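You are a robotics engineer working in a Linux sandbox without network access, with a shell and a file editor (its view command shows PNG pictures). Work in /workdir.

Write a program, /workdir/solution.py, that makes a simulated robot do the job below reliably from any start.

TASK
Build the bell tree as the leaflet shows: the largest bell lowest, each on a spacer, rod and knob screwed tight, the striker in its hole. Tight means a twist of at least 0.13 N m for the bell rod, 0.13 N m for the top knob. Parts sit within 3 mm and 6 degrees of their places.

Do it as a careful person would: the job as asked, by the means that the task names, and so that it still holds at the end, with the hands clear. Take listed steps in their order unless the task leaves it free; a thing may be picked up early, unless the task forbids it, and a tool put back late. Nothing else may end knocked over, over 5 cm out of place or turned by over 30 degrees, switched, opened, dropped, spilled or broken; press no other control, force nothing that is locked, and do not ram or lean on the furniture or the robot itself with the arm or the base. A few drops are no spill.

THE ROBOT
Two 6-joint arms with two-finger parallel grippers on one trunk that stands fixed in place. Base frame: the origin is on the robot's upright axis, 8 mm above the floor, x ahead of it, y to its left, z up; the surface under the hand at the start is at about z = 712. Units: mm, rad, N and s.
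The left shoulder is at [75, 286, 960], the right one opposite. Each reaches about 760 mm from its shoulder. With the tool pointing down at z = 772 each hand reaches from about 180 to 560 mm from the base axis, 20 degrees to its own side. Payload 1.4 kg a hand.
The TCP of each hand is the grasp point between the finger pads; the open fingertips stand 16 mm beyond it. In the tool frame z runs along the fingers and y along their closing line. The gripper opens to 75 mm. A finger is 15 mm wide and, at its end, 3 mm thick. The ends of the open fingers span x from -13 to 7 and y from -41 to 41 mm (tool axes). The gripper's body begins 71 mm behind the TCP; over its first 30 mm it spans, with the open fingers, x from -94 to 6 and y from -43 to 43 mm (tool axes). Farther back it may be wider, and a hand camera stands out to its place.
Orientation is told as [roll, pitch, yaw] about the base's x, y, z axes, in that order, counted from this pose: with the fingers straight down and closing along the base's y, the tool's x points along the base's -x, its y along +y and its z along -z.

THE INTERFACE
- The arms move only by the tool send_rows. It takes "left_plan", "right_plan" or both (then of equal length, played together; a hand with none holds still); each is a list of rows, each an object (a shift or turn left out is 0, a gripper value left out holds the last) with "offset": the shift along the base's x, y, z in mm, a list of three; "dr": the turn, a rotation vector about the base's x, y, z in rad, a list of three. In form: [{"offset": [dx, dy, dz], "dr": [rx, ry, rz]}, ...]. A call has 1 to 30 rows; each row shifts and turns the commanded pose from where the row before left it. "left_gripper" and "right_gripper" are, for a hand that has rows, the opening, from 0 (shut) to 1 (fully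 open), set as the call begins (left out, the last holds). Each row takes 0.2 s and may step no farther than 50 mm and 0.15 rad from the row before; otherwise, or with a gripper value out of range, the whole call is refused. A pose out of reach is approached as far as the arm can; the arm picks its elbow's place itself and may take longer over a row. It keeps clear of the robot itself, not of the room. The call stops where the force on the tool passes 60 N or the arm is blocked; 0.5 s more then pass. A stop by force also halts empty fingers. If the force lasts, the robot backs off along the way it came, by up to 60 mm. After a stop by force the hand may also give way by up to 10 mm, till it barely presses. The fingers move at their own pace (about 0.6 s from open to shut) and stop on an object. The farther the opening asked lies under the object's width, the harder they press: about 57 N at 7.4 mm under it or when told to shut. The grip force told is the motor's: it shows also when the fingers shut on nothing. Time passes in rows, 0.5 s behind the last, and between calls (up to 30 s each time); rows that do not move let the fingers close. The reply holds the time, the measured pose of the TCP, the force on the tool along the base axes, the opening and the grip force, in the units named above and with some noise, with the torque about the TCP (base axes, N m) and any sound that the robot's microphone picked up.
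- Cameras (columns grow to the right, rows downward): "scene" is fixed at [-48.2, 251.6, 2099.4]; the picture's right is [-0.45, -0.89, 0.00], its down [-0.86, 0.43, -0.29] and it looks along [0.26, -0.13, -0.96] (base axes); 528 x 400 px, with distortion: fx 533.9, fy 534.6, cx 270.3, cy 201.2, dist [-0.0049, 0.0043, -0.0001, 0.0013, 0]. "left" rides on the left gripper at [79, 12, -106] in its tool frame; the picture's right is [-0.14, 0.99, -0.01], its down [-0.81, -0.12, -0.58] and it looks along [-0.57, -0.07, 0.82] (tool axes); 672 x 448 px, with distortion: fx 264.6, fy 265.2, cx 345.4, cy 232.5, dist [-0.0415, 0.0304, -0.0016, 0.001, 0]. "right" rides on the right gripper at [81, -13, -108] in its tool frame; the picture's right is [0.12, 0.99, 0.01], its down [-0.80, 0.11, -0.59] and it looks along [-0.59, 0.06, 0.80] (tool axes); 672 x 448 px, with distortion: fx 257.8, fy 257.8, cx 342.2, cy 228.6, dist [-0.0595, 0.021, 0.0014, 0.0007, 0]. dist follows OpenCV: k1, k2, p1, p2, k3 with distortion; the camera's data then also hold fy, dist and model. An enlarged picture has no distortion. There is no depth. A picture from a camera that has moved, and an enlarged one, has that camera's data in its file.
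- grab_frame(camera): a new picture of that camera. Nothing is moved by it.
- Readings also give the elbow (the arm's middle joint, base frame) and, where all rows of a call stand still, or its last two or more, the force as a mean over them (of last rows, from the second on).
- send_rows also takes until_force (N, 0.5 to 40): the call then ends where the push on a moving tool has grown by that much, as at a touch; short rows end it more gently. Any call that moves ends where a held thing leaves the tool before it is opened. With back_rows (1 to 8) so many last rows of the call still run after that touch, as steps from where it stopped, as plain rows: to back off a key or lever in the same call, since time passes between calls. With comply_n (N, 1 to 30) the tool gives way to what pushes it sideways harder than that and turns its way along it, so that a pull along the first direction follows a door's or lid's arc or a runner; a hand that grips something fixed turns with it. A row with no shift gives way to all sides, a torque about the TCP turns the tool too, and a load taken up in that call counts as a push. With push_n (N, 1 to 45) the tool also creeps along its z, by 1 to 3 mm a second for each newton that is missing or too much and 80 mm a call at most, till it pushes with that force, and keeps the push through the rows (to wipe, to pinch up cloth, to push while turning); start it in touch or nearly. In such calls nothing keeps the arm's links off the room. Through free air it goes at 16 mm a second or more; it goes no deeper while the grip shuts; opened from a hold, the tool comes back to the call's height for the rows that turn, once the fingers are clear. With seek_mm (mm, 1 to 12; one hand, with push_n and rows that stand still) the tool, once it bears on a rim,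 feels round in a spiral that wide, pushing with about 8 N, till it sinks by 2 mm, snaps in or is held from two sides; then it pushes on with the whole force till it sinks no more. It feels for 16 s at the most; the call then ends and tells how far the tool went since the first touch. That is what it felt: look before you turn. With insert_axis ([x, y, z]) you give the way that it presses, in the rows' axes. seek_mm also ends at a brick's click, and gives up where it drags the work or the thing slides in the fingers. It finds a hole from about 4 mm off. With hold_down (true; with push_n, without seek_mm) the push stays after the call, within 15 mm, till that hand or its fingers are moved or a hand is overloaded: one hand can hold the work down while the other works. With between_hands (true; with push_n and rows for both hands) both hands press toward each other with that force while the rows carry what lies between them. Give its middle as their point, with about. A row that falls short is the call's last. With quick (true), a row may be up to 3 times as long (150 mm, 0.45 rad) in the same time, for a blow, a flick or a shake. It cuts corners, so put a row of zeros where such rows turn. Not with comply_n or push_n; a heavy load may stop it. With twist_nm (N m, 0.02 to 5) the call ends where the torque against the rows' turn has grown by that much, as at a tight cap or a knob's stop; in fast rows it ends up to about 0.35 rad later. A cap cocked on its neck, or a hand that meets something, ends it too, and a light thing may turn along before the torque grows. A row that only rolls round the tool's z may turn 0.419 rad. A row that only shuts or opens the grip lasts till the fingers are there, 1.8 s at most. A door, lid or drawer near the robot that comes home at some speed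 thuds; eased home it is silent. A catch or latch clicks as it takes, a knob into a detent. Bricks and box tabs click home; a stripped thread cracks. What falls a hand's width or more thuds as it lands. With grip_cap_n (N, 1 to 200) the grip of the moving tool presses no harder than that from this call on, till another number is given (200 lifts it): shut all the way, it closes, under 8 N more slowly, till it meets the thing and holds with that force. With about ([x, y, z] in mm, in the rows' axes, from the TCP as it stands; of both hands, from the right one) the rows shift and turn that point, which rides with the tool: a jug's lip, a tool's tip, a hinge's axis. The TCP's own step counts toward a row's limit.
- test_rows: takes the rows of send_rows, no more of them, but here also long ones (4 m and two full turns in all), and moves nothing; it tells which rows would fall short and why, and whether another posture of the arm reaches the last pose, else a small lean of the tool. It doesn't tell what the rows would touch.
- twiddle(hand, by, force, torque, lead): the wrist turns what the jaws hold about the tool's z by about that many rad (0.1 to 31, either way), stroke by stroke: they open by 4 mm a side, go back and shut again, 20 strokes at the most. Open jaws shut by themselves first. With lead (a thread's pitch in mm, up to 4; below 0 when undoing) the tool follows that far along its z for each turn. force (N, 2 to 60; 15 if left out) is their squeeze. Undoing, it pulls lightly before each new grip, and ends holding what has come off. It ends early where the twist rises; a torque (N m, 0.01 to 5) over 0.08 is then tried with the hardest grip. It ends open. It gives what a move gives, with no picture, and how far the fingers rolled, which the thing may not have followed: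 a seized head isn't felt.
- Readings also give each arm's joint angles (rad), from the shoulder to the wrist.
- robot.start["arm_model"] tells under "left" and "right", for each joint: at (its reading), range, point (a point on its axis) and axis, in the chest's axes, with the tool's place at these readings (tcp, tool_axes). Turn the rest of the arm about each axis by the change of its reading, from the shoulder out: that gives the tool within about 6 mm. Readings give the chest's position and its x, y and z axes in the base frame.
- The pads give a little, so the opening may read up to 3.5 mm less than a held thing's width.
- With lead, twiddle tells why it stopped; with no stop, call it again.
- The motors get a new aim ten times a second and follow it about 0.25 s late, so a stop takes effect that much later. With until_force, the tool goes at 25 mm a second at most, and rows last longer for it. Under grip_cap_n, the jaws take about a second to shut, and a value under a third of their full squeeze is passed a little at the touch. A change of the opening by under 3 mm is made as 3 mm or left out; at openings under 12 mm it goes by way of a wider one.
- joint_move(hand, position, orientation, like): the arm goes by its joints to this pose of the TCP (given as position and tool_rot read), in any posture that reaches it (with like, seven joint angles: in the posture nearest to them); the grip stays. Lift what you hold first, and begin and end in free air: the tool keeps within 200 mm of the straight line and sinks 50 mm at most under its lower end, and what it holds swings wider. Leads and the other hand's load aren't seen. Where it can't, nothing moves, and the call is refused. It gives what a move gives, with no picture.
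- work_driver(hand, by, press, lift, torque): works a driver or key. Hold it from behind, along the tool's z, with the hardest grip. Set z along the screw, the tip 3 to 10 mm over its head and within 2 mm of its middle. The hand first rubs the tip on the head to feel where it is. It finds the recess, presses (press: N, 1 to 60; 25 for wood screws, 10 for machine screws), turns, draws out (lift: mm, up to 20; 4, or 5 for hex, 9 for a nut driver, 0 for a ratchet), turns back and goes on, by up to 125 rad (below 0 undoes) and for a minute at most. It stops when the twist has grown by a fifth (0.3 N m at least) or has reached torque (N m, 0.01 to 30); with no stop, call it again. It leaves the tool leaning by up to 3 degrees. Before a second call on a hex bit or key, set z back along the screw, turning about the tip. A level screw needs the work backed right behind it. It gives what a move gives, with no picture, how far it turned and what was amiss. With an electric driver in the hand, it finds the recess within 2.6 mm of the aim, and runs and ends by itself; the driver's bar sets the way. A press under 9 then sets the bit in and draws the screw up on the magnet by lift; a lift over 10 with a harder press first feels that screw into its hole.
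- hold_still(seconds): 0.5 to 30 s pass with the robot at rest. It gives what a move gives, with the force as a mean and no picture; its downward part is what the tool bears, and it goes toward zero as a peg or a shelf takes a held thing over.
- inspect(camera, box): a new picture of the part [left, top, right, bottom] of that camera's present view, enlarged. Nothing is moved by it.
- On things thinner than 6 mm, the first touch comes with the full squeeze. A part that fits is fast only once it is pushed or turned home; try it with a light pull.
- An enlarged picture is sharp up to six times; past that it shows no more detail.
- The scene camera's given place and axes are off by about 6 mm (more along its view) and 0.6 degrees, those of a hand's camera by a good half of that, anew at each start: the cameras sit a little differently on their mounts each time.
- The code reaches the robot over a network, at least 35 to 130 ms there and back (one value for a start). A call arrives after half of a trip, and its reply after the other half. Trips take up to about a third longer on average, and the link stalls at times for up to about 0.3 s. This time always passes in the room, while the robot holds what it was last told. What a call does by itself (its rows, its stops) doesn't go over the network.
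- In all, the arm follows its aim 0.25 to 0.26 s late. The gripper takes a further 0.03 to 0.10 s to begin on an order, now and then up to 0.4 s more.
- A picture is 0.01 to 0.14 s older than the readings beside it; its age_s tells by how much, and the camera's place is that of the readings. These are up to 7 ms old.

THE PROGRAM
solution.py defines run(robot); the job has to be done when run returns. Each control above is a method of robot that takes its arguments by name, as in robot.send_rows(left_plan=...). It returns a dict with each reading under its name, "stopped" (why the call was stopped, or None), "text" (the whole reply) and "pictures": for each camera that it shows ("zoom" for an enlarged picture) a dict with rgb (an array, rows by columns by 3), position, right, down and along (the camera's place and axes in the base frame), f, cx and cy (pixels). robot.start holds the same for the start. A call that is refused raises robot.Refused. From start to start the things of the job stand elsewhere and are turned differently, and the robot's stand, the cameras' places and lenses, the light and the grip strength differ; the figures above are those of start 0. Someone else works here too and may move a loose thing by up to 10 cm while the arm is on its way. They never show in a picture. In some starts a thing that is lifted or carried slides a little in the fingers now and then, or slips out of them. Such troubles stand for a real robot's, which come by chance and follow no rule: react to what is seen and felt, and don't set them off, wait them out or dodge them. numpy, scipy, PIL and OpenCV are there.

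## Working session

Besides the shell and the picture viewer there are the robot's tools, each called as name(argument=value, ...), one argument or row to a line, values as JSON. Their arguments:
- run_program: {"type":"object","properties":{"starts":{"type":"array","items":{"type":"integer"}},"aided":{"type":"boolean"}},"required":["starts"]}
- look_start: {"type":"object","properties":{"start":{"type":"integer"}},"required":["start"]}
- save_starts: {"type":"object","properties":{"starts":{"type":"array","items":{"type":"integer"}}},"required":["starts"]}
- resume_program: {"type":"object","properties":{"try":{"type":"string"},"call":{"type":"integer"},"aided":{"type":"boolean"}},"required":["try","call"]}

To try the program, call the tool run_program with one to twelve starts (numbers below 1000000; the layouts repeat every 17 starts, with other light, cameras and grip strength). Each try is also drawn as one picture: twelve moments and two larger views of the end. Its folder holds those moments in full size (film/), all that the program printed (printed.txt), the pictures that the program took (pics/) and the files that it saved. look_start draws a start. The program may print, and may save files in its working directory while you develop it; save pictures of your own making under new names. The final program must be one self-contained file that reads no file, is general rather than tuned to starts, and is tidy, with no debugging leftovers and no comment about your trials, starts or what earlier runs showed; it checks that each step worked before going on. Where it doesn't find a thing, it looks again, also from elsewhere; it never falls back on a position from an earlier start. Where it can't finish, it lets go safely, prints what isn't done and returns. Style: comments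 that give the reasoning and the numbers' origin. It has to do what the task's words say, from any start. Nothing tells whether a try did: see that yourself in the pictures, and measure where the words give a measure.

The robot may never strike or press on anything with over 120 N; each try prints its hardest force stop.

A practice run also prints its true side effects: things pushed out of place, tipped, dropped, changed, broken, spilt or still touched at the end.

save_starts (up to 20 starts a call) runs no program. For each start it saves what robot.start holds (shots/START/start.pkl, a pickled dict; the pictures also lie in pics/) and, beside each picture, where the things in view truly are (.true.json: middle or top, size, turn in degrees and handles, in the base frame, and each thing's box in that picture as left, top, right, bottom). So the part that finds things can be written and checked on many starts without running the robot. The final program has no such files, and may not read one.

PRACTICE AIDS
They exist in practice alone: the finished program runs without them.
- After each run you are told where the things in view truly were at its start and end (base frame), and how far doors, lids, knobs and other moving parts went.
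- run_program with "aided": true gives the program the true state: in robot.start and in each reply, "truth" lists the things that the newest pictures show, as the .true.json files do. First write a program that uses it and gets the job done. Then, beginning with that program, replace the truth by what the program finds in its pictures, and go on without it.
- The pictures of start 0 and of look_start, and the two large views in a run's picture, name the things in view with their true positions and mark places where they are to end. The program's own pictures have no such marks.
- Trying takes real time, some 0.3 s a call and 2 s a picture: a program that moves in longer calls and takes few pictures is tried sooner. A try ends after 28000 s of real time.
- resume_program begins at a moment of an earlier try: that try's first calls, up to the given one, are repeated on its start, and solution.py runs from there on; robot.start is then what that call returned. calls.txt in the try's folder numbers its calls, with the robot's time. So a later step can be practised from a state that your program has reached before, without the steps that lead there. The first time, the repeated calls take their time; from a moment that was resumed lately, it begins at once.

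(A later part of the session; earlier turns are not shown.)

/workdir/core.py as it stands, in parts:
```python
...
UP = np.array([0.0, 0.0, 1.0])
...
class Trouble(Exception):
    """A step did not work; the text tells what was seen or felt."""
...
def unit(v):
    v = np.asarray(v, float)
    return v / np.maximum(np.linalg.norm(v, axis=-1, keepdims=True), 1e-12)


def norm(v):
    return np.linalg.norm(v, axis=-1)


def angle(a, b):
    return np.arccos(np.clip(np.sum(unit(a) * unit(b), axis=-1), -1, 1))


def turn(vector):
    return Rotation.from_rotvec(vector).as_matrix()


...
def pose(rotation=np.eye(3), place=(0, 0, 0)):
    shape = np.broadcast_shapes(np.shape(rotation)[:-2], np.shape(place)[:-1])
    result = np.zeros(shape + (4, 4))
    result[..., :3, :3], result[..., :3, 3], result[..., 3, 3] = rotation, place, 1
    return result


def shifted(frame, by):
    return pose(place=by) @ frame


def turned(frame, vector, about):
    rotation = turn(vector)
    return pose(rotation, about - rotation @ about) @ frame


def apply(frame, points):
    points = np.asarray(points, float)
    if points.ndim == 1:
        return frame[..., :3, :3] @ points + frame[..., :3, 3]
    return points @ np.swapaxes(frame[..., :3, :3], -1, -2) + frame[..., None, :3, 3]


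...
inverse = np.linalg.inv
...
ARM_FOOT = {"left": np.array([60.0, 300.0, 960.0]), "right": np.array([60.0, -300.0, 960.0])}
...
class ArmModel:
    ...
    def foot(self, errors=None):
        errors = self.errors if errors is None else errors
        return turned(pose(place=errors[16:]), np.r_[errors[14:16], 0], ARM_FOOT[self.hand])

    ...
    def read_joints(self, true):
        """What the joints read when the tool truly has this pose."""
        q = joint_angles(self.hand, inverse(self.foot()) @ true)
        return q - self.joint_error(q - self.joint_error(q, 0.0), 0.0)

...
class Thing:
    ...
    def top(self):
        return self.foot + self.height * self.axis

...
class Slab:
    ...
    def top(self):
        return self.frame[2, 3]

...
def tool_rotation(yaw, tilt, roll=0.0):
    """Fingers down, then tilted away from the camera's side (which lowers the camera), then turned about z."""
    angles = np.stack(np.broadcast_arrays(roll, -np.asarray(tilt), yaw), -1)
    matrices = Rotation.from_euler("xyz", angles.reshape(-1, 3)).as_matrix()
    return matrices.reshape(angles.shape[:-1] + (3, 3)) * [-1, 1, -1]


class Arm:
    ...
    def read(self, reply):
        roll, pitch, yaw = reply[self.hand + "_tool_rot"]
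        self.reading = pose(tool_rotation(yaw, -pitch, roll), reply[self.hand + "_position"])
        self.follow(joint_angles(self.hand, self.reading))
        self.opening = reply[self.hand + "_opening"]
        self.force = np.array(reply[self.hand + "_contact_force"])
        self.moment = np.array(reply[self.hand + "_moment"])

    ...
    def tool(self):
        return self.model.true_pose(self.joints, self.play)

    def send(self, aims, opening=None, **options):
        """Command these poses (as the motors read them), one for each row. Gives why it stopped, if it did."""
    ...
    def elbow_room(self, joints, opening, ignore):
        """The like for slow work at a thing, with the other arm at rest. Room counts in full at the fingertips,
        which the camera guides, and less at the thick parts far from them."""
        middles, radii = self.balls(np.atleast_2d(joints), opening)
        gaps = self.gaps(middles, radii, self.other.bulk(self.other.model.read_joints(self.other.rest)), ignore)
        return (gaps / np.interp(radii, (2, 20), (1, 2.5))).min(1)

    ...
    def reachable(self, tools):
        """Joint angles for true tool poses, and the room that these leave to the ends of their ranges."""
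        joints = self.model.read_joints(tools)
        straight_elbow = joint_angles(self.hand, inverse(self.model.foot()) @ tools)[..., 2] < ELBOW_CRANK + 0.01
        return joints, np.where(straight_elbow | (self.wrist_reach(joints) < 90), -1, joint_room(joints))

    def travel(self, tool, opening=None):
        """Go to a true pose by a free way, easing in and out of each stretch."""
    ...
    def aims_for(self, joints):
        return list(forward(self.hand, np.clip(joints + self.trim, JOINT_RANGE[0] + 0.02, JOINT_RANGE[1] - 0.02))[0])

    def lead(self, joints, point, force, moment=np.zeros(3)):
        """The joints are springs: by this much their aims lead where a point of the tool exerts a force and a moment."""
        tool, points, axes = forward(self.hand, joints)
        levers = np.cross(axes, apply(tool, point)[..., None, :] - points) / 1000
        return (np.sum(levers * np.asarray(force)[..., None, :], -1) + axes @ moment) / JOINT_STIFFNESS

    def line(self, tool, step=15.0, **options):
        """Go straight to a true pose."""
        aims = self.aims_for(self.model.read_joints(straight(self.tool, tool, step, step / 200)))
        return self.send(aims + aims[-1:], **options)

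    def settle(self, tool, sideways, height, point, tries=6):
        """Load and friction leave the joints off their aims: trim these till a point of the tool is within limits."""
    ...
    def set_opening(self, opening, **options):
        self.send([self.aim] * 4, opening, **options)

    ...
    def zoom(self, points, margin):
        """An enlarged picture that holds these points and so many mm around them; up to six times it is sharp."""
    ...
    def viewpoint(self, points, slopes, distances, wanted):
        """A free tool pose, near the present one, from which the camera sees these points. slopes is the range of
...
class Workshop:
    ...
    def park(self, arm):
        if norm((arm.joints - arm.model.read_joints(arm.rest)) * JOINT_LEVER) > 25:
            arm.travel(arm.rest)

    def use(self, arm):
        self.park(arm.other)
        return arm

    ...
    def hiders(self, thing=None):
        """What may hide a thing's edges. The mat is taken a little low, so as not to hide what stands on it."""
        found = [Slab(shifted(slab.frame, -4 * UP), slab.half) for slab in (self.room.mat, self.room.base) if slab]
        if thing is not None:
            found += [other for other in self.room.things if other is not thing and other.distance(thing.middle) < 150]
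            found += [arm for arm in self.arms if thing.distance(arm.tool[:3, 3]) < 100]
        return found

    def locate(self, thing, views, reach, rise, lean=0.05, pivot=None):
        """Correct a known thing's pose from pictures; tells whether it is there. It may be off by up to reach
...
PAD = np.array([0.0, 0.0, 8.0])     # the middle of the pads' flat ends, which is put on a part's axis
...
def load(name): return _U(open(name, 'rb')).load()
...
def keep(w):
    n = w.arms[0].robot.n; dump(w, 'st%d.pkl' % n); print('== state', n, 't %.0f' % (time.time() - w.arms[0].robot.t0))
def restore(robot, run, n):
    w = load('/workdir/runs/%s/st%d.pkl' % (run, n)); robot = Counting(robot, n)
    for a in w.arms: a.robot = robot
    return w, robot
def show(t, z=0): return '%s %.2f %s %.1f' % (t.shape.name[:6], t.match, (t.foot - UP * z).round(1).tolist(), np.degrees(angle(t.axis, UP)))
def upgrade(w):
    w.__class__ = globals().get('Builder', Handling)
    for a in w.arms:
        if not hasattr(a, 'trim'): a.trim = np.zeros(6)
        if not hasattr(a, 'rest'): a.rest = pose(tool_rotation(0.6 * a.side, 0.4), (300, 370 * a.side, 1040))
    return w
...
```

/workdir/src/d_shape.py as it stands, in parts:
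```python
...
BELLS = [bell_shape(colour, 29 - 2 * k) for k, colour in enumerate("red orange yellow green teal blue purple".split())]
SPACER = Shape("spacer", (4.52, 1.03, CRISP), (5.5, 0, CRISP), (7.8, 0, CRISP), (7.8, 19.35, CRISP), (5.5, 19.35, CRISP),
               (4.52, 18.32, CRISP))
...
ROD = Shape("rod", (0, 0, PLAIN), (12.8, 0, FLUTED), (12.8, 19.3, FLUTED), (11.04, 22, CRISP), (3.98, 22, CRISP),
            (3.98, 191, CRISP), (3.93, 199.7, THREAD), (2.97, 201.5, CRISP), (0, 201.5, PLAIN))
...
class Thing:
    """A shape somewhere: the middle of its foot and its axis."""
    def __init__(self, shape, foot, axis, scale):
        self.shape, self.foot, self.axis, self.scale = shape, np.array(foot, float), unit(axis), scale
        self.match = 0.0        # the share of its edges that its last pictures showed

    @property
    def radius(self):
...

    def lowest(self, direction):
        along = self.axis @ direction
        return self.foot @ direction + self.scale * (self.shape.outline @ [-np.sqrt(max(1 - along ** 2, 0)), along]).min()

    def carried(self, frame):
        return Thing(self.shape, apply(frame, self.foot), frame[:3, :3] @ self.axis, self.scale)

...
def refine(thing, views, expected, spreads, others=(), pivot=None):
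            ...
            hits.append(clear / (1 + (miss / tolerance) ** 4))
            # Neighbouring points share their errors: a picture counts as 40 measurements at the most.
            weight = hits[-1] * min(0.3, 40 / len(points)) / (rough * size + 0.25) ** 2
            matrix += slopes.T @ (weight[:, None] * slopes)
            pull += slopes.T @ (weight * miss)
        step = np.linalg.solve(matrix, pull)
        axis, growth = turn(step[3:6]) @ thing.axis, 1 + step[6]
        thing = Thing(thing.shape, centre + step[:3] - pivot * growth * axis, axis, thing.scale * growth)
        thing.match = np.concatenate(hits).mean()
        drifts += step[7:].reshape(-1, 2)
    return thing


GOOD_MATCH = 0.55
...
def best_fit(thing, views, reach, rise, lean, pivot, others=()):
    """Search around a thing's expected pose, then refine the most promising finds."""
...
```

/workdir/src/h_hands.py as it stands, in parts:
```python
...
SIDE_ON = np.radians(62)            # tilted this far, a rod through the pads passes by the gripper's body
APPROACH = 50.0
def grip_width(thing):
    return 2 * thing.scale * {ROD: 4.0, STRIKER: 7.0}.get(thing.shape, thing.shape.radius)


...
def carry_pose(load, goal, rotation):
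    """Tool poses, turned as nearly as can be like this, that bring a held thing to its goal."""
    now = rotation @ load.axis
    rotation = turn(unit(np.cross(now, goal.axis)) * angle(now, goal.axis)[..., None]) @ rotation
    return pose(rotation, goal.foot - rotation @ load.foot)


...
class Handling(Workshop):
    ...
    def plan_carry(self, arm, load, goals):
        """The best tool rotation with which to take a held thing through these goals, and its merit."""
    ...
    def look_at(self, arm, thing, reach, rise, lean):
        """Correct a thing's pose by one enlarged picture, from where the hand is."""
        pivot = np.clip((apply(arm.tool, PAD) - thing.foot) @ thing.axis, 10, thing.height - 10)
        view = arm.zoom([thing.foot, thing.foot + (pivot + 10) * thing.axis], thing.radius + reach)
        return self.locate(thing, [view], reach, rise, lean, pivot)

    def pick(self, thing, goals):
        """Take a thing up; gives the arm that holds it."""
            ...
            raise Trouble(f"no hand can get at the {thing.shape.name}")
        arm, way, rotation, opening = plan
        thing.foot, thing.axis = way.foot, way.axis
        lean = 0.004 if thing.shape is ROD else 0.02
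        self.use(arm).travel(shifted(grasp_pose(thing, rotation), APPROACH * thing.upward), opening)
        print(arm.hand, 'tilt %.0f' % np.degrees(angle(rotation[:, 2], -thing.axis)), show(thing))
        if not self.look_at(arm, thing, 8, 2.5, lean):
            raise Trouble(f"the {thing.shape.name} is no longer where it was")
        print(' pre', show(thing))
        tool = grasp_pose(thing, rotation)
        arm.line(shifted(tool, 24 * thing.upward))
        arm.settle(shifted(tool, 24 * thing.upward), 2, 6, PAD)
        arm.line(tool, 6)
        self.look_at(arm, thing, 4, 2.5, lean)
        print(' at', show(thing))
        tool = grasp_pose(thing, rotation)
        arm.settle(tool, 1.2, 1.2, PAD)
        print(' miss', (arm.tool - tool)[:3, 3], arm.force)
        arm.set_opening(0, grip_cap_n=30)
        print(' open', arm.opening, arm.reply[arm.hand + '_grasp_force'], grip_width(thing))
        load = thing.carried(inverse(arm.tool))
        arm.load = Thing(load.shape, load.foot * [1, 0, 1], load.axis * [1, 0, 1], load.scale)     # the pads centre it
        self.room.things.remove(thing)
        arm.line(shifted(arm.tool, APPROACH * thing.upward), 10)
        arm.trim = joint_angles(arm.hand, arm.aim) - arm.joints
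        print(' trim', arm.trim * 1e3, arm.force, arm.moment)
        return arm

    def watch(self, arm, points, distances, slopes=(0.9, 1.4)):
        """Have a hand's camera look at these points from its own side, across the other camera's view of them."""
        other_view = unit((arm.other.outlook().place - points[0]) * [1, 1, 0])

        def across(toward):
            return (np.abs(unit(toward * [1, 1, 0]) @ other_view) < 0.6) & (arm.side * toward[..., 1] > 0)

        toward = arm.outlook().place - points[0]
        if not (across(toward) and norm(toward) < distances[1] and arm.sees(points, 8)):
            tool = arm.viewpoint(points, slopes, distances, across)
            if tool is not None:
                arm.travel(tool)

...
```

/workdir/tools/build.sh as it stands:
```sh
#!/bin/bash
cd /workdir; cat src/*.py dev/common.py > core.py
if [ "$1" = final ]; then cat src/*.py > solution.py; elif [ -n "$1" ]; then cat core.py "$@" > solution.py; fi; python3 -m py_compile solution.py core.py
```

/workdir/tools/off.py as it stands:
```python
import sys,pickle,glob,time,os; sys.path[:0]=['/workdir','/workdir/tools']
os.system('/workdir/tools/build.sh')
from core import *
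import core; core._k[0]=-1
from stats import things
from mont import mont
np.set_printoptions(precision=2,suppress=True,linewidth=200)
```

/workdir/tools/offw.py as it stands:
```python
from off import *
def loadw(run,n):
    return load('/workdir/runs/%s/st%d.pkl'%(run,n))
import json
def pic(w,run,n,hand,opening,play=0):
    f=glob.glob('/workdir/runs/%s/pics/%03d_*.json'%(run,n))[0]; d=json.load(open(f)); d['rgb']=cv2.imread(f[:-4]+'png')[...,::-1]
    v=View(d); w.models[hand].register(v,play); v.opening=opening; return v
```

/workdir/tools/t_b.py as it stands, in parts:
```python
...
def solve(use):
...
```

resume_program(
  try="020_start13",
  call=193,
  aided=true,
)

```text
start 13: the program ran to its end; ended at 697 s after 96 calls; force stops 0; side effects: bell rod is still touched; picture: runs/021_start13/film.png
truly, at the start (base frame, mm): red banded bell middle [448.0, 248.0, 747.0], turned -92.0 degrees; wooden spacer middle [266.0, -353.0, 748.0], turned -98.0 degrees; orange banded bell middle [271.0, -32.0, 747.0], turned 124.0 degrees; wooden spacer middle [304.0, -185.0, 748.0], turned -86.0 degrees; yellow banded bell middle [528.0, 398.0, 741.0], turned -16.0 degrees; wooden spacer middle [336.0, -134.0, 748.0], turned 132.0 degrees; green banded bell middle [414.0, 400.0, 742.0], turned -154.0 degrees; wooden spacer middle [301.0, -104.0, 748.0], turned -93.0 degrees; teal banded bell middle [593.0, -56.0, 740.0], turned -161.0 degrees; wooden spacer middle [539.0, -247.0, 748.0], turned -145.0 degrees; blue banded bell middle [386.0, 73.0, 747.0], turned -127.0 degrees; wooden spacer middle [488.0, -257.0, 748.0], turned 67.0 degrees; purple banded bell middle [631.0, 275.0, 734.0], turned -132.0 degrees; bell striker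 middle [517.0, -329.0, 806.0], turned -92.0 degrees; bell rod middle [496.0, -217.0, 836.0], turned 78.0 degrees; top knob middle [312.0, 64.0, 749.0], turned 105.0 degrees
truly, at the end (base frame, mm): wooden spacer middle [458.0, -358.0, 748.0], turned -11.0 degrees; red banded bell middle [448.0, 248.0, 747.0], turned -92.0 degrees; orange banded bell middle [271.0, -32.0, 747.0], turned 124.0 degrees; wooden spacer middle [304.0, -185.0, 748.0], turned -86.0 degrees; yellow banded bell middle [528.0, 399.0, 741.0], turned -16.0 degrees; wooden spacer middle [336.0, -134.0, 748.0], turned 132.0 degrees; green banded bell middle [414.0, 401.0, 741.0], turned -154.0 degrees; wooden spacer middle [301.0, -104.0, 748.0], turned -93.0 degrees; teal banded bell middle [593.0, -56.0, 740.0], turned -161.0 degrees; wooden spacer middle [539.0, -247.0, 748.0], turned -145.0 degrees; blue banded bell middle [386.0, 73.0, 747.0], turned -127.0 degrees; wooden spacer middle [488.0, -257.0, 748.0], turned 67.0 degrees; purple banded bell middle [631.0, 275.0, 734.0], turned -132.0 degrees; bell striker middle [519.0, -331.0, 806.0], turned -92.0 degrees; bell rod middle [467.0, -34.0, 859.0], turned 115.0 degrees; top knob middle [312.0, 64.0, 749.0], turned 105.0 degrees
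free 196 [-0.7  0.4 -1.7] 0.2 [-1.3 -0.1  0.3] [-0.03  0.01 -0.01] seen 0.81 z 6.67 lean 0.3[19.0]
[{'name': 'bell rod', 'centre': [468.0, -34.0, 866.0], 'size': [25.0, 25.0, 196.0], 'yaw': 19.0, 'tilt': 0, 'foot_top_z': [768.0, 964.0]}]
s0 199 [ 0.2 -2.8 -2.5] 0.4 [-1.  -1.4  0.6] [ 0.11 -0.07 -0.02] seen 0.81 z 6.67 lean 0.2[-102.0]
s1 204 [ 0.8 -3.3 -3.1] 0.3 [-0.7 -2.  -0.2] [ 0.13 -0.15  0.02] seen 0.82 z 6.15 lean 0.2[137.0]
s2 209 [ 0.5 -2.5 -3.5] 0.4 [-0.6 -2.5 -0.2] [ 0.12 -0.15  0.  ] seen 0.82 z 5.81 lean 0.2[17.0]
s3 214 [ 0.8 -2.9 -2.7] 0.3 [-1.  -2.2 -1.5] [ 0.07 -0.17 -0.05] seen 0.79 z 5.27 lean 0.2[-104.0]
s4 219 [ 0.7 -3.  -2.6] 0.3 [-1.3 -2.7 -0.1] [ 0.11 -0.11 -0.01] seen 0.81 z 5.16 lean 0.1[135.0]
s5 224 [ 0.3 -2.4 -2.7] 0.3 [-1.  -2.  -0.3] [ 0.06 -0.16 -0.01] seen 0.81 z 4.32 lean 0.3[14.0]
s6 229 [ 0.3 -2.6 -3.2] 0.3 [ 0.  -1.3 -0.2] [ 0.09 -0.12 -0.04] seen 0.80 z 4.28 lean 0.2[-106.0]
s7 234 [ 0.9 -3.2 -2.3] 0.3 [-1.9 -1.5 -0.4] [ 0.01 -0.14  0.03] seen 0.81 z 3.58 lean 0.3[133.0]
s8 239 [ 0.3 -2.7 -3.3] 0.4 [-0.6 -2.7 -0.2] [ 0.08 -0.1  -0.03] seen 0.82 z 3.07 lean 0.4[12.0]
s9 244 [ 0.9 -2.6 -2.6] 0.3 [-1.1 -1.8 -0.7] [ 0.03 -0.14 -0.02] seen 0.80 z 3.37 lean 0.2[-109.0]
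s10 249 [ 0.8 -3.2 -2.6] 0.2 [-1.8 -2.  -0.5] [ 0.16 -0.14  0.03] seen 0.83 z 2.56 lean 0.3[131.0]
== state 249 t 266
s11 254 [ 0.2 -2.5 -3.1] 0.5 [-1.2 -1.8 -0.2] [ 0.09 -0.14  0.  ] seen 0.84 z 2.28 lean 0.2[10.0]
s12 259 [ 0.9 -2.7 -2.3] 0.3 [-0.7 -1.5 -0.9] [ 0.04 -0.14 -0.01] seen 0.82 z 1.82 lean 0.3[-110.0]
s13 264 [ 0.5 -2.9 -3.2] 0.2 [-1.8 -2.8 -0.8] [ 0.19 -0.11 -0.02] seen 0.83 z 1.34 lean 0.2[129.0]
s14 269 [ 1.2 -2.3 -2.8] 0.4 [-1.1 -2.2  0.6] [ 0.08 -0.12  0.02] seen 0.85 z 0.66 lean 0.4[8.0]
s15 274 [ 0.8 -2.8 -3. ] 0.3 [-1.3 -1.4 -0.3] [ 0.11 -0.15 -0.05] seen 0.83 z 0.50 lean 0.2[-113.0]
s16 279 [ 0.4 -2.4 -2.9] 0.3 [-1.3 -1.6 -1. ] [ 0.13 -0.1   0.01] seen 0.84 z -0.04 lean 0.1[127.0]
s17 284 [ 3.8 -4.5 -2.2] 0.3 [ 1.2 -1.5 -0.2] [0.07 0.05 0.09] seen 0.82 z 0.09 lean 0.6[115.0]
s18 289 [ 3.1 -4.1 -2.5] 0.2 [ 0.3 -2.1 -1. ] [ 0.12 -0.01  0.08] seen 0.84 z -0.26 lean 0.4[115.0]
== state 289 t 433
```

```bash
cd /workdir
cat > dev/e5.py <<'EOF'
def run(robot):
    w,robot=restore(robot,'021_start13',289); upgrade(w); a=w.arms[1]; o=a.other
    def state(tag,look=True):
        s=''
        if look:
            v=o.zoom([w.stud.foot,w.stud.foot+50*UP],16); s=str([(t['yaw']) for t in robot.truth if 'rod' in t['name']])
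        print(tag,robot.n,a.force,a.moment,'M %.2f'%(a.moment+np.cross(a.tool[:3,3]-w.top,a.force)/1000)[2],a.opening,a.reply['right_grasp_force'],s)
    T=shifted(w.T,1.5*UP)
    def stroke(t0,t1,**k):
        q=a.model.read_joints(np.array([turned(T,UP*t,w.top) for t in np.linspace(t0,t1,int(abs(t1-t0)/.1)+2)[1:]]))
        aims=a.aims_for(q); return a.send(aims+aims[-1:]*3,**k)
    a.set_opening(37); stroke(-1.2,.2); stroke(.2,-.2); state('air',0)
    stroke(-.2,.2); a.set_opening(0,grip_cap_n=200); stroke(.2,-.2); state('shaft max')
    a.set_opening(37); stroke(-.2,0)
    R=tool_rotation(np.arctan2(T[1,2],T[0,2]),np.radians(60)); T=pose(R,np.r_[w.top[:2],w.top[2]-10+20]-R@PAD)
    print(a.elbow_room(a.model.read_joints(np.array([turned(T,UP*t,w.top) for t in np.arange(-1,1.01,.2)])),37,[w.stud]))
    T=turned(T,-.6*UP,w.top); a.line(shifted(T,50*UP))
    a.line(T,6); a.settle(T,1,1.5,PAD)
    for g in (15,30,45,200):
        stroke(-.2,.2); a.set_opening(0,grip_cap_n=g); state('grip',0); stroke(.2,0); state('foot %d'%g,0); stroke(0,-.2,twist_nm=.2); state('foot %d'%g); a.set_opening(37)
    keep(w)
EOF
tools/build.sh dev/e5.py
```

```text
(no output)
```

resume_program(
  try="021_start13",
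  call=289,
  aided=true,
)

```text
start 13: the program ran to its end; ended at 757 s after 37 calls; force stops 0; side effects: the hand isn't clear of bell orange; picture: runs/022_start13/film.png
truly, at the start (base frame, mm): red banded bell middle [448.0, 248.0, 747.0], turned -92.0 degrees; wooden spacer middle [266.0, -353.0, 748.0], turned -98.0 degrees; orange banded bell middle [271.0, -32.0, 747.0], turned 124.0 degrees; wooden spacer middle [304.0, -185.0, 748.0], turned -86.0 degrees; yellow banded bell middle [528.0, 398.0, 741.0], turned -16.0 degrees; wooden spacer middle [336.0, -134.0, 748.0], turned 132.0 degrees; green banded bell middle [414.0, 400.0, 742.0], turned -154.0 degrees; wooden spacer middle [301.0, -104.0, 748.0], turned -93.0 degrees; teal banded bell middle [593.0, -56.0, 740.0], turned -161.0 degrees; wooden spacer middle [539.0, -247.0, 748.0], turned -145.0 degrees; blue banded bell middle [386.0, 73.0, 747.0], turned -127.0 degrees; wooden spacer middle [488.0, -257.0, 748.0], turned 67.0 degrees; purple banded bell middle [631.0, 275.0, 734.0], turned -132.0 degrees; bell striker middle [517.0, -329.0, 806.0], turned -92.0 degrees; bell rod middle [496.0, -217.0, 836.0], turned 78.0 degrees; top knob middle [312.0, 64.0, 749.0], turned 105.0 degrees
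truly, at the end (base frame, mm): red banded bell middle [448.0, 248.0, 747.0], turned -92.0 degrees; orange banded bell middle [271.0, -32.0, 747.0], turned 124.0 degrees; wooden spacer middle [304.0, -185.0, 748.0], turned -86.0 degrees; yellow banded bell middle [528.0, 399.0, 741.0], turned -16.0 degrees; wooden spacer middle [336.0, -134.0, 748.0], turned 132.0 degrees; green banded bell middle [414.0, 401.0, 741.0], turned -154.0 degrees; wooden spacer middle [301.0, -104.0, 748.0], turned -93.0 degrees; teal banded bell middle [593.0, -56.0, 740.0], turned -162.0 degrees; wooden spacer middle [539.0, -247.0, 748.0], turned -145.0 degrees; blue banded bell middle [386.0, 73.0, 747.0], turned -127.0 degrees; wooden spacer middle [488.0, -257.0, 748.0], turned 67.0 degrees; purple banded bell middle [631.0, 275.0, 734.0], turned -132.0 degrees; bell striker middle [519.0, -331.0, 806.0], turned -92.0 degrees; bell rod middle [467.0, -34.0, 859.0], turned 118.0 degrees; top knob middle [312.0, 64.0, 749.0], turned 105.0 degrees; bell tree base middle [467.0, -44.0, 755.0], turned -93.0 degrees
air 292 [-0.6 -0.5  0. ] [ 0.01  0.02 -0.02] M -0.02 36.8 0.1 
shaft max 296 [ 1.3 -0.7  0.7] [ 0.01 -0.03  0.16] M 0.17 6.6 52.0 [115.0]
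[ 3.19  3.19  3.19  3.19  3.19 -2.34  3.19  3.19  3.19  3.19  3.19]
grip 304 [-0.1  0.   0.7] [-0.02  0.   -0.04] M -0.04 24.5 13.5 
foot 15 305 [ 0.7 -0.5 -1.7] [0.01 0.06 0.23] M 0.24 24.5 13.6 
foot 15 307 [ 0.6 -1.2 -1.4] [-0.06  0.01  0.15] M 0.16 24.8 14.5 [115.0]
grip 310 [-0.2  0.4 -0.5] [-0.02 -0.06 -0.08] M -0.08 24.1 31.1 
foot 30 311 [ 0.  -1.7 -0.5] [0.   0.   0.36] M 0.38 24.1 29.8 
   #312 stopped in row 2 (right hand): the torque grew by the amount asked; the commanded pose is now the measured one
foot 30 313 [0.6 0.2 0. ] [-0.03  0.08 -0.03] M -0.03 24.1 30.6 [117.0]
grip 316 [0.6 0.4 0.2] [-0.13 -0.09 -0.06] M -0.06 24.1 40.9 
foot 45 317 [ 1.4 -3.6 -1.3] [0.18 0.03 0.63] M 0.66 24.1 40.6 
foot 45 319 [ 0.3 -2.6 -0.6] [0.06 0.05 0.44] M 0.46 24.1 41.7 [115.0]
grip 322 [-1.1  0.3  1. ] [-0.12  0.07 -0.02] M -0.03 24.1 52.4 
foot 200 323 [ 1.5 -3.  -0.8] [0.21 0.08 0.7 ] M 0.73 23.8 52.0 
   #324 stopped in row 2 (right hand): the torque grew by the amount asked; the commanded pose is now the measured one
foot 200 325 [-0.3  0.   1.1] [-0.02  0.04 -0.03] M -0.03 24.1 52.3 [118.0]
== state 326 t 74
```

```bash
cd /workdir && cat > dev/e5.py <<'EOF'
def run(robot):
    w,robot=restore(robot,'021_start13',289); upgrade(w); a=w.arms[1]; o=a.other
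    def state(tag,look=True):
        s=''
        if look:
            v=o.zoom([w.stud.foot,w.stud.foot+20*UP],10); s=str([(t['yaw']) for t in robot.truth if 'rod' in t['name']])
        print(tag,robot.n,'M %.2f'%(a.moment+np.cross(a.tool[:3,3]-w.top,a.force)/1000)[2],'hand %.1f'%np.degrees(np.arctan2(a.tool[1,2],a.tool[0,2])),s)
    T=shifted(w.T,1.5*UP)
    def stroke(t0,t1,**k):
        q=a.model.read_joints(np.array([turned(T,UP*t,w.top) for t in np.linspace(t0,t1,int(abs(t1-t0)/.1)+2)[1:]]))
        aims=a.aims_for(q); return a.send(aims+aims[-1:]*3,**k)
    a.set_opening(37); state('released'); stroke(-1.2,0)
    R=tool_rotation(np.arctan2(T[1,2],T[0,2]),np.radians(60)); T=pose(R,np.r_[w.top[:2],w.top[2]-10+20]-R@PAD)
    T=turned(T,-.6*UP,w.top); a.line(shifted(T,50*UP))
    a.line(T,6); a.settle(T,1,1.5,PAD)
    stroke(0,.2); state('before'); a.set_opening(0,grip_cap_n=25); state('grip'); stroke(.2,0); state('turned'); a.set_opening(37); state('open')
    a.set_opening(0,grip_cap_n=200); state('grip')
    for t in np.arange(0,.12,.012): stroke(t,t+.012); state('undo')
    for t in np.arange(.12,-.1,-.015): stroke(t,t-.015); state('do')
    a.set_opening(37); state('open')
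EOF
tools/build.sh dev/e5.py
```

```text
(no output)
```

resume_program(
  try="021_start13",
  call=289,
  aided=true,
)

```text
start 13: the program ran to its end; ended at 755 s after 69 calls; force stops 0; side effects: the hand isn't clear of bell orange; picture: runs/023_start13/film.png
truly, at the start (base frame, mm): red banded bell middle [448.0, 248.0, 747.0], turned -92.0 degrees; wooden spacer middle [266.0, -353.0, 748.0], turned -98.0 degrees; orange banded bell middle [271.0, -32.0, 747.0], turned 124.0 degrees; wooden spacer middle [304.0, -185.0, 748.0], turned -86.0 degrees; yellow banded bell middle [528.0, 398.0, 741.0], turned -16.0 degrees; wooden spacer middle [336.0, -134.0, 748.0], turned 132.0 degrees; green banded bell middle [414.0, 400.0, 742.0], turned -154.0 degrees; wooden spacer middle [301.0, -104.0, 748.0], turned -93.0 degrees; teal banded bell middle [593.0, -56.0, 740.0], turned -161.0 degrees; wooden spacer middle [539.0, -247.0, 748.0], turned -145.0 degrees; blue banded bell middle [386.0, 73.0, 747.0], turned -127.0 degrees; wooden spacer middle [488.0, -257.0, 748.0], turned 67.0 degrees; purple banded bell middle [631.0, 275.0, 734.0], turned -132.0 degrees; bell striker middle [517.0, -329.0, 806.0], turned -92.0 degrees; bell rod middle [496.0, -217.0, 836.0], turned 78.0 degrees; top knob middle [312.0, 64.0, 749.0], turned 105.0 degrees
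truly, at the end (base frame, mm): wooden spacer middle [458.0, -358.0, 748.0], turned -11.0 degrees; red banded bell middle [448.0, 248.0, 747.0], turned -92.0 degrees; orange banded bell middle [271.0, -32.0, 747.0], turned 124.0 degrees; wooden spacer middle [304.0, -185.0, 748.0], turned -86.0 degrees; yellow banded bell middle [528.0, 399.0, 741.0], turned -16.0 degrees; wooden spacer middle [336.0, -134.0, 748.0], turned 132.0 degrees; green banded bell middle [414.0, 401.0, 741.0], turned -154.0 degrees; wooden spacer middle [301.0, -104.0, 748.0], turned -93.0 degrees; teal banded bell middle [593.0, -56.0, 740.0], turned -162.0 degrees; wooden spacer middle [539.0, -247.0, 748.0], turned -145.0 degrees; blue banded bell middle [386.0, 73.0, 747.0], turned -127.0 degrees; wooden spacer middle [488.0, -257.0, 748.0], turned 67.0 degrees; purple banded bell middle [631.0, 275.0, 734.0], turned -132.0 degrees; bell striker middle [519.0, -331.0, 806.0], turned -92.0 degrees; bell rod middle [468.0, -34.0, 859.0], turned 115.0 degrees; top knob middle [312.0, 64.0, 749.0], turned 105.0 degrees
released 291 M 0.02 hand -31.4 [115.0]
before 298 M 0.01 hand 14.8 [115.0]
grip 300 M 0.02 hand 14.4 [115.0]
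turned 302 M 0.30 hand 4.3 [115.0]
open 304 M 0.03 hand 3.1 [115.0]
grip 306 M 0.04 hand 3.1 [115.0]
undo 308 M 0.03 hand 3.1 [115.0]
undo 310 M 0.00 hand 3.6 [115.0]
undo 312 M -0.10 hand 4.2 [116.0]
undo 314 M -0.07 hand 4.6 [116.0]
undo 316 M -0.04 hand 5.4 [117.0]
undo 318 M -0.07 hand 6.1 [118.0]
undo 320 M -0.11 hand 6.7 [118.0]
undo 322 M -0.08 hand 7.6 [119.0]
undo 324 M -0.05 hand 7.8 [119.0]
undo 326 M -0.10 hand 8.8 [120.0]
do 328 M -0.01 hand 8.9 [120.0]
do 330 M 0.05 hand 8.5 [120.0]
do 332 M 0.08 hand 7.7 [119.0]
do 334 M 0.09 hand 6.8 [118.0]
do 336 M 0.04 hand 6.0 [118.0]
do 338 M 0.12 hand 4.9 [116.0]
do 340 M 0.05 hand 4.2 [116.0]
do 342 M 0.20 hand 3.5 [115.0]
do 344 M 0.41 hand 3.3 [115.0]
do 346 M 0.69 hand 2.9 [115.0]
do 348 M 0.68 hand 1.8 [115.0]
do 350 M 0.72 hand 1.2 [115.0]
do 352 M 0.77 hand 0.5 [115.0]
do 354 M 0.83 hand -0.6 [115.0]
do 356 M 0.90 hand -1.1 [115.0]
open 358 M 0.08 hand -2.2 [115.0]
```

```bash
cd /workdir && sed -n 200,212p runs/021_start13/calls.txt
python3 - <<'EOF'
p='src/d_shape.py'; s=open(p).read()
s=s.replace('''        self.match = 0.0        # the share of its edges that its last pictures showed
''','''        self.match = 0.0        # the share of its edges that its last pictures showed
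        self.doubt = None       # the covariance of the place found in them
''')
s=s.replace('''        thing.match = np.concatenate(hits).mean()
''','''        thing.match, thing.doubt = np.concatenate(hits).mean(), inverse(matrix)[:3, :3]
''')
s=s.replace('''    def lowest(self, direction):''','''    def at(self, level):
        return self.foot + level * self.axis

    def upright(self, foot):
        return Thing(self.shape, foot, UP, self.scale)

    def lowest(self, direction):''')
open(p,'w').write(s)

p='src/h_hands.py'; s=open(p).read()
old=s[s.index("    def watch("):]
s=s.replace(old,'''    def let_go(self, arm, rise):
        """Open the fingers a little and draw them up off the thing."""
        arm.load, arm.trim = None, np.zeros(6)
        arm.send(arm.aims_for(np.array([arm.joints] * 3)), arm.opening + 13)
        arm.line(shifted(arm.tool, rise * UP), 12)

    def side_view(self, arm, points, other_eye, slopes, distances):
        """A pose from which a hand's camera sees these points from its own side, across the other one's view."""
        def across(toward):
            level = unit(toward * [1, 1, 0])
            return (np.abs(level @ unit((other_eye - points[0]) * [1, 1, 0])) < 0.6) & (arm.side * level[..., 1] > 0.3)

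        return arm.viewpoint(points, slopes, distances, across)

    def sight_gap(self, arm, camera, target, mouth):
        """The way from a target's top to the held thing's mouth as one camera sees it, with its covariance."""
        held, own = arm.load.carried(arm.tool), camera is arm
        view = camera.zoom([target.top - 15 * UP, held.at(22)], max(held.radius, 12) + 6)
        held = arm.load.carried(arm.tool)
        rise = 2.9 if own else 5
        held = best_fit(held, [view], 6, rise, 0.03 if own else 0.01, mouth, self.hiders(held))
        if own and held.match > GOOD_MATCH:
            arm.load = held.carried(inverse(view.tool))
        seat = best_fit(target, [view], 6, rise, 0.004, target.height, self.hiders(target) + [held])
        print('  ', view.hand[0], '%.2f %.2f' % (held.match, seat.match), held.at(mouth) - seat.top, '%.1f' % np.degrees(angle(held.axis, UP)), end='')
        if min(held.match, seat.match) < GOOD_MATCH:
            return None
        depth = 0.012 * (seat.top - view.place)     # told by size alone, so to about a percent
        return held.at(mouth) - seat.top, held.doubt + seat.doubt + np.outer(depth, depth) + 0.15 ** 2 * np.eye(3)

    def hold_at(self, arm, point, mouth):
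        """The tool pose, turned as now, that holds the load upright with its mouth at a point."""
        return carry_pose(arm.load, arm.load.upright(point - mouth * UP), arm.tool[:3, :3])

    def align(self, arm, target, mouth, within):
        """Bring the held thing's mouth (a height on its axis) just over a target's top, and give that top's place
        as this arm reckons. Each camera shows both at once, so what is left of the arms' errors drops out."""
        top = target.top
        for _ in range(5):
            gaps = [gap for gap in [self.sight_gap(arm, camera, target, mouth) for camera in (arm, arm.other)] if gap]
            now = apply(arm.tool, arm.load.at(mouth))
            gaps.append((now - top, 1.5 ** 2 * np.eye(3)))
            top = now - np.linalg.solve(sum(inverse(doubt) for _, doubt in gaps), sum(inverse(doubt) @ gap for gap, doubt in gaps))
            print(' >', now - top, top - target.top)
            if norm((now - top)[:2]) < within and (now - top)[2] < 9:
                break
            tool = self.hold_at(arm, top + 5.5 * UP, mouth)
            arm.line(tool, 7)
            arm.settle(tool, 0.7 * within, 2.5, arm.load.at(mouth))
        return top

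    def insert(self, arm, target, mouth, depth, within=0.9):
        """Lower the held thing onto or into a target, till its mouth is this deep; gives the target's top."""
        for attempt in range(4):
            top = self.align(arm, target, mouth, within)
            tool = self.hold_at(arm, top - (depth + 4) * UP, mouth)
            arm.line(tool, 3)
            # If it rests on the rim: press lightly, and push it round in growing circles till it slips in.
            for sway in (0.5, 1.2, 2.0, None):
                print('   in', apply(arm.tool, arm.load.at(mouth)) - top)
                if apply(arm.tool, arm.load.at(mouth))[2] < top[2] - depth:
                    return top
                if sway:
                    self.wiggle(arm, self.hold_at(arm, top - 2 * UP, mouth), arm.load.at(mouth), sway)
            arm.line(self.hold_at(arm, top + (mouth + 14) * UP, mouth), 6)
        raise Trouble(f"the {arm.load.shape.name} does not go onto the {target.shape.name}")

    def wiggle(self, arm, tool, point, sway):
        share = np.r_[np.linspace(0.4, 1, 14), 0, 0]
        around = 0.9 * np.arange(len(share))
        forces = np.column_stack([sway * share * np.cos(around), sway * share * np.sin(around), np.full(len(share), -1.5)])
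        joints = arm.model.read_joints(tool)
        arm.send(arm.aims_for(joints + arm.lead(joints, point, forces)))

    def fetch(self, thing, first, last):
        """Pick a thing and hold it upright with its foot at `first`, in a posture that also reaches `last`."""
        goals = [thing.upright(first + 25 * UP), thing.upright(last)]
        arm = self.pick(thing, goals)
        rotation, _ = self.plan_carry(arm, arm.load, goals)
        if rotation is None:
            raise Trouble(f"the {thing.shape.name} cannot be brought to its place as it lies in the fingers")
        arm.travel(carry_pose(arm.load, goals[0], rotation))
        arm.line(carry_pose(arm.load, thing.upright(first), rotation), 10)
        return arm
''')
s=s.replace('''        print(' pre', show(thing))
''','').replace('''        print(' at', show(thing))
''','').replace('''        print(' miss', (arm.tool - tool)[:3, 3], arm.force)
''','''        print(' at', show(thing), 'miss', (arm.tool - tool)[:3, 3], end='')
''').replace("print(' open', arm.opening, arm.reply[arm.hand + '_grasp_force'], grip_width(thing))","print(' open %.1f' % (arm.opening - grip_width(thing)), end='')").replace("print(' trim', arm.trim * 1e3, arm.force, arm.moment)","print(' trim', (arm.trim * 1e3).round())")
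open(p,'w').write(s)
EOF
cat > src/i_build.py <<'EOF'


# ---------------------------------------------------------- building the tree

PITCH = 1.25            # of both threads (M8)
TIGHT = 0.25            # N m as read: the 0.13 asked for, and up to 0.1 of the joints' friction on top
BELL_MOUTH = 14.5       # a bell's bore begins this high above its rim; there it rests on its spacer
NUT_START = 1.8         # a nut that is on its thread sinks 3.5 mm before any turn; half of that tells that it is on
FINGER_DEPTH = 66.0     # from the pads to the gripper's body


class Builder(Handling):
    """The steps of the leaflet."""

    def __init__(self, robot):
        super().__init__(robot)
        self.tree = []      # the parts mounted so far, the rod first

    def take_posts(self):
        """From now on a resting hand has the whole tree in view."""
        points = self.stud.foot + np.outer([0, 230], UP)
        for arm in self.arms:
            self.park(arm)
            post = self.side_view(self.use(arm), points, ARM_FOOT[arm.other.hand], (1.15, 1.35), (480, 560))
            arm.rest = arm.rest if post is None else post

    def loose(self, shape):
        things = [thing for thing in self.room.things if thing.shape is shape and thing not in self.tree]
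        if not things:
            raise Trouble(f"no {shape.name} has been found")
        return things

    def mounted(self, thing):
        self.tree.append(thing)
        self.room.things.append(thing)

    def free_turn(self, arm, tool, centre, opening):
        """Angles about an upright through `centre`, and whether the hand is free to turn to each."""
        angles = np.linspace(-2, 2, 81)
        joints, room = arm.reachable(np.array([turned(tool, a * UP, centre) for a in angles]))
        return angles, (room > 0.1) & (arm.elbow_room(joints, opening, self.tree + [self.stud]) > 2.5)

    def stroke(self, arm, tool, centre, start, end, opening, **options):
        """Set the fingers, then turn about an upright through `centre`. Gives the twist against a clockwise turn."""
        angles = np.r_[[start] * 3, np.linspace(start, end, int(abs(end - start) / 0.138) + 2)[1:], end]
        arm.send(arm.aims_for(arm.model.read_joints(np.array([turned(tool, a * UP, centre) for a in angles]))), opening, **options)
        return (arm.moment + np.cross(arm.tool[:3, 3] - centre, arm.force) / 1000)[2]

    def run_down(self, arm, travel, twist, grip):
        """Screw the held nut down by so many mm, stroke by stroke, or till the twist is reached; gives the last twist.
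        The wrist cannot point straight down out here, so the tilted hand swings round the thread's axis."""
        centre, opening = apply(arm.tool, arm.load.foot), grip_width(arm.load) + 13
        tool = self.hold_at(arm, centre - UP, 0)
        angles, free = self.free_turn(arm, tool, centre, opening)
        low, high = angles[(angles < 0) & ~free].max(initial=-2) + 0.05, angles[(angles > 0) & ~free].min(initial=2) - 0.05
        if high - low < 0.3:
            raise Trouble("the hand has no room to turn")
        arm.trim, start, pad = np.zeros(6), 0.0, apply(arm.tool, PAD)
        print('range', low, high)
        while True:
            felt = self.stroke(arm, tool, centre, start, low, 0, grip_cap_n=grip)
            advance = self.scale * PITCH * (start - low) / (2 * np.pi)
            travel -= advance
            print('  %.2f' % felt, arm.force, (apply(arm.tool, PAD) - pad).round(1), end='')
            if felt > twist or travel < 0:
                return felt
            if start == 0 and low < -0.5:       # the nut has led the hand round its true axis
                spin = turn(low * UP)[:2, :2]
                centre[:2] = np.linalg.solve(np.eye(2) - spin, apply(arm.tool, PAD)[:2] - spin @ pad[:2])
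            tool, start = shifted(tool, -advance * UP), high
            self.stroke(arm, tool, centre, low, high, opening)

    def tighten_rod(self, arm):
        """The pads slip on the thin rod at about the twist asked for, so its foot is gripped for the last bit."""
        rod, opening = self.tree[0], 2 * self.tree[0].radius + 12
        rotation = tool_rotation(np.arctan2(*(rod.foot - ARM_FOOT[arm.hand])[1::-1]), SIDE_ON - 0.035)
        tool = pose(rotation, rod.at(20) - rotation @ PAD)
        angles, free = self.free_turn(arm, tool, rod.foot, opening)
        free = ndimage.binary_erosion(free, iterations=4)
        if not free.any():
            return 0.0
        tool = turned(tool, (min(angles[free], key=abs) + 0.15) * UP, rod.foot)
        self.reach_round(arm, shifted(tool, APPROACH * UP), opening)
        arm.line(tool, 8)
        seen = rod.carried(pose())
        self.look_at(arm, seen, 5, 2.5, 0.004)
        tool = shifted(tool, seen.foot - rod.foot)
        arm.settle(tool, 1.2, 1.5, PAD)
        for grip in [30] * 2 + [45] * 10:
            felt = self.stroke(arm, tool, seen.foot, 0, -0.3, 0, grip_cap_n=grip)
            print('foot %.2f' % felt, show(seen), arm.opening)
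            if felt > TIGHT:
                break
            self.stroke(arm, tool, seen.foot, -0.3, 0, opening)
        self.let_go(arm, APPROACH)
        self.back_off(arm)
        return felt

    def reach_round(self, arm, tool, opening):
        """Bring the fingers round the standing rod from the side."""
        self.use(arm).travel(shifted(tool, -40 * unit(tool[:3, 2] * [1, 1, 0])), opening)
        arm.line(tool)

    def back_off(self, arm):
        arm.line(shifted(arm.tool, -40 * unit(arm.tool[:3, 2] * [1, 1, 0])))

    def mount_rod(self):
        arm = self.fetch(self.loose(ROD)[0], self.stud.top + 14 * UP, self.stud.foot)
        self.insert(arm, self.stud, 0, NUT_START)
        self.run_down(arm, self.stud.height - 2.5, 0.14, 200)
        self.mounted(arm.load.upright(self.stud.foot))
        self.let_go(arm, 0)
        self.back_off(arm)
        self.tighten_rod(arm)

    def thread_on(self, shape):
        rod, below = self.tree[0], self.tree[-1]
        mouth = self.scale * BELL_MOUTH * (shape in BELLS)
        seat = (rod.at(self.scale * 22) if below is rod else below.top) - mouth * UP
        deepest = max(seat, rod.top - FINGER_DEPTH * UP, key=lambda point: point[2])
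        thing = min(self.loose(shape), key=lambda thing: thing.foot[0])
        arm = self.fetch(thing, rod.top + 16 * UP, deepest)
        top = self.insert(arm, rod, mouth, 6)
        # Bring it down as far as the rod's tip has room between the fingers; it slides the rest of the way.
        tilt = angle(arm.load.axis, -UP)
        room = 999 if tilt > SIDE_ON else FINGER_DEPTH / np.cos(tilt) - 14
        lowest = top[2] - room - (PAD - arm.load.foot) @ arm.load.axis
        end = np.r_[top[:2], max(lowest, seat[2] + top[2] - rod.top[2] + 1)]
        arm.line(self.hold_at(arm, end, 0), 10)
        print('   release', apply(arm.tool, arm.load.foot) - end, 'fall %.0f' % (end - seat)[2], arm.force)
        self.let_go(arm, top[2] + 20 - end[2])
        thing = thing.upright(seat)
        self.mounted(thing)
        seen = thing.carried(pose())
        self.room.things.remove(thing)
        self.locate(seen, [arm.other.zoom(thing.middle, 35)], 4, 5, 0.03)
        self.room.things.append(thing)
        print('   seated %.2f' % seen.match, seen.foot - thing.foot, '%.1f' % np.degrees(angle(seen.axis, UP)))
EOF
cat > dev/e6.py <<'EOF'
def run(robot):
    w,robot=restore(robot,'016_start13',155); upgrade(w); w.tree=[]
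    w.take_posts(); w.mount_rod(); keep(w)
    for s in (SPACER,BELLS[0],SPACER,BELLS[1]): w.thread_on(s)
    keep(w)
    for a in w.arms: w.park(a)
EOF
tools/build.sh dev/e6.py
cat > /tmp/t1.py <<'EOF'
import sys; sys.path.insert(0,'/workdir/tools')
from offw import *
w=upgrade(loadw('016_start13',155))
for a in w.arms: a.joints=a.model.read_joints(a.rest)
for st in [(480,-27),(350,80),(350,-100),(560,80),(560,-100)]:
  for a in w.arms:
    pts=np.r_[st,765]+np.outer([0,230],UP); t0=time.time()
    T=w.side_view(a,pts,ARM_FOOT[a.other.hand],(1.15,1.35),(480,560)); print(st,a.hand,None if T is None else (T[:3,3],a.reachable(T)),'%.1f'%(time.time()-t0))
EOF
python3 /tmp/t1.py
```

```text
200 423.8 s send_rows
201 429.3 s send_rows
202 431.1 s send_rows
203 436.6 s send_rows
204 436.7 s inspect
205 439.0 s send_rows
206 444.6 s send_rows
207 446.5 s send_rows
208 452.1 s send_rows
209 452.1 s inspect
210 454.3 s send_rows
211 459.9 s send_rows
212 461.6 s send_rows
(480, -27) left (array([ 321.33,  247.77, 1085.09]), (array([ 0.23, -0.2 ,  1.77,  1.31,  0.96,  0.93]), array(0.23))) 0.0
(480, -27) right (array([ 247.37, -284.78, 1077.36]), (array([-0.49, -0.54,  1.97,  1.4 , -0.78, -0.5 ]), array(0.14))) 0.0
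(350, 80) left None 0.0
(350, 80) right (array([ 261.96, -254.08, 1028.19]), (array([-0.38, -0.3 ,  2.07,  1.45, -0.98, -1.09]), array(0.08))) 0.0
(350, -100) left (array([ 213.86,  203.96, 1063.8 ]), (array([ 0.32, -0.48,  2.18,  1.41,  1.1 ,  0.29]), array(0.12))) 0.0
(350, -100) right None 0.0
(560, 80) left (array([ 332.16,  292.84, 1084.54]), (array([ 0.39, -0.27,  1.85,  1.12,  0.9 ,  0.62]), array(0.4))) 0.0
(560, 80) right (array([ 355.72, -217.81, 1080.1 ]), (array([-0.07, -0.21,  1.81,  1.01, -0.66, -0.08]), array(0.53))) 0.0
(560, -100) left (array([ 349.67,  212.3 , 1082.67]), (array([ 0.13, -0.21,  1.89,  0.9 ,  0.97,  0.24]), array(0.33))) 0.0
(560, -100) right (array([ 310.58, -300.19, 1074.41]), (array([-0.32, -0.51,  2.01,  1.02, -0.59, -0.38]), array(0.51))) 0.0
```

```bash
cd /workdir && python3 - <<'EOF'
p='src/i_build.py'; s=open(p).read()
s=s.replace('''            self.park(arm)
            post = self.side_view(self.use(arm), points, ARM_FOOT[arm.other.hand], (1.15, 1.35), (480, 560))
            arm.rest = arm.rest if post is None else post
''','''            self.park(self.use(arm))
            posts = (self.side_view(arm, points, ARM_FOOT[arm.other.hand], (1.0, 1.4), (far - 60, far))
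                     for far in range(560, 380, -20))
            arm.rest = next((post for post in posts if post is not None), arm.rest)
''')
open(p,'w').write(s)
EOF
tools/build.sh dev/e6.py
```

```text
(no output)
```

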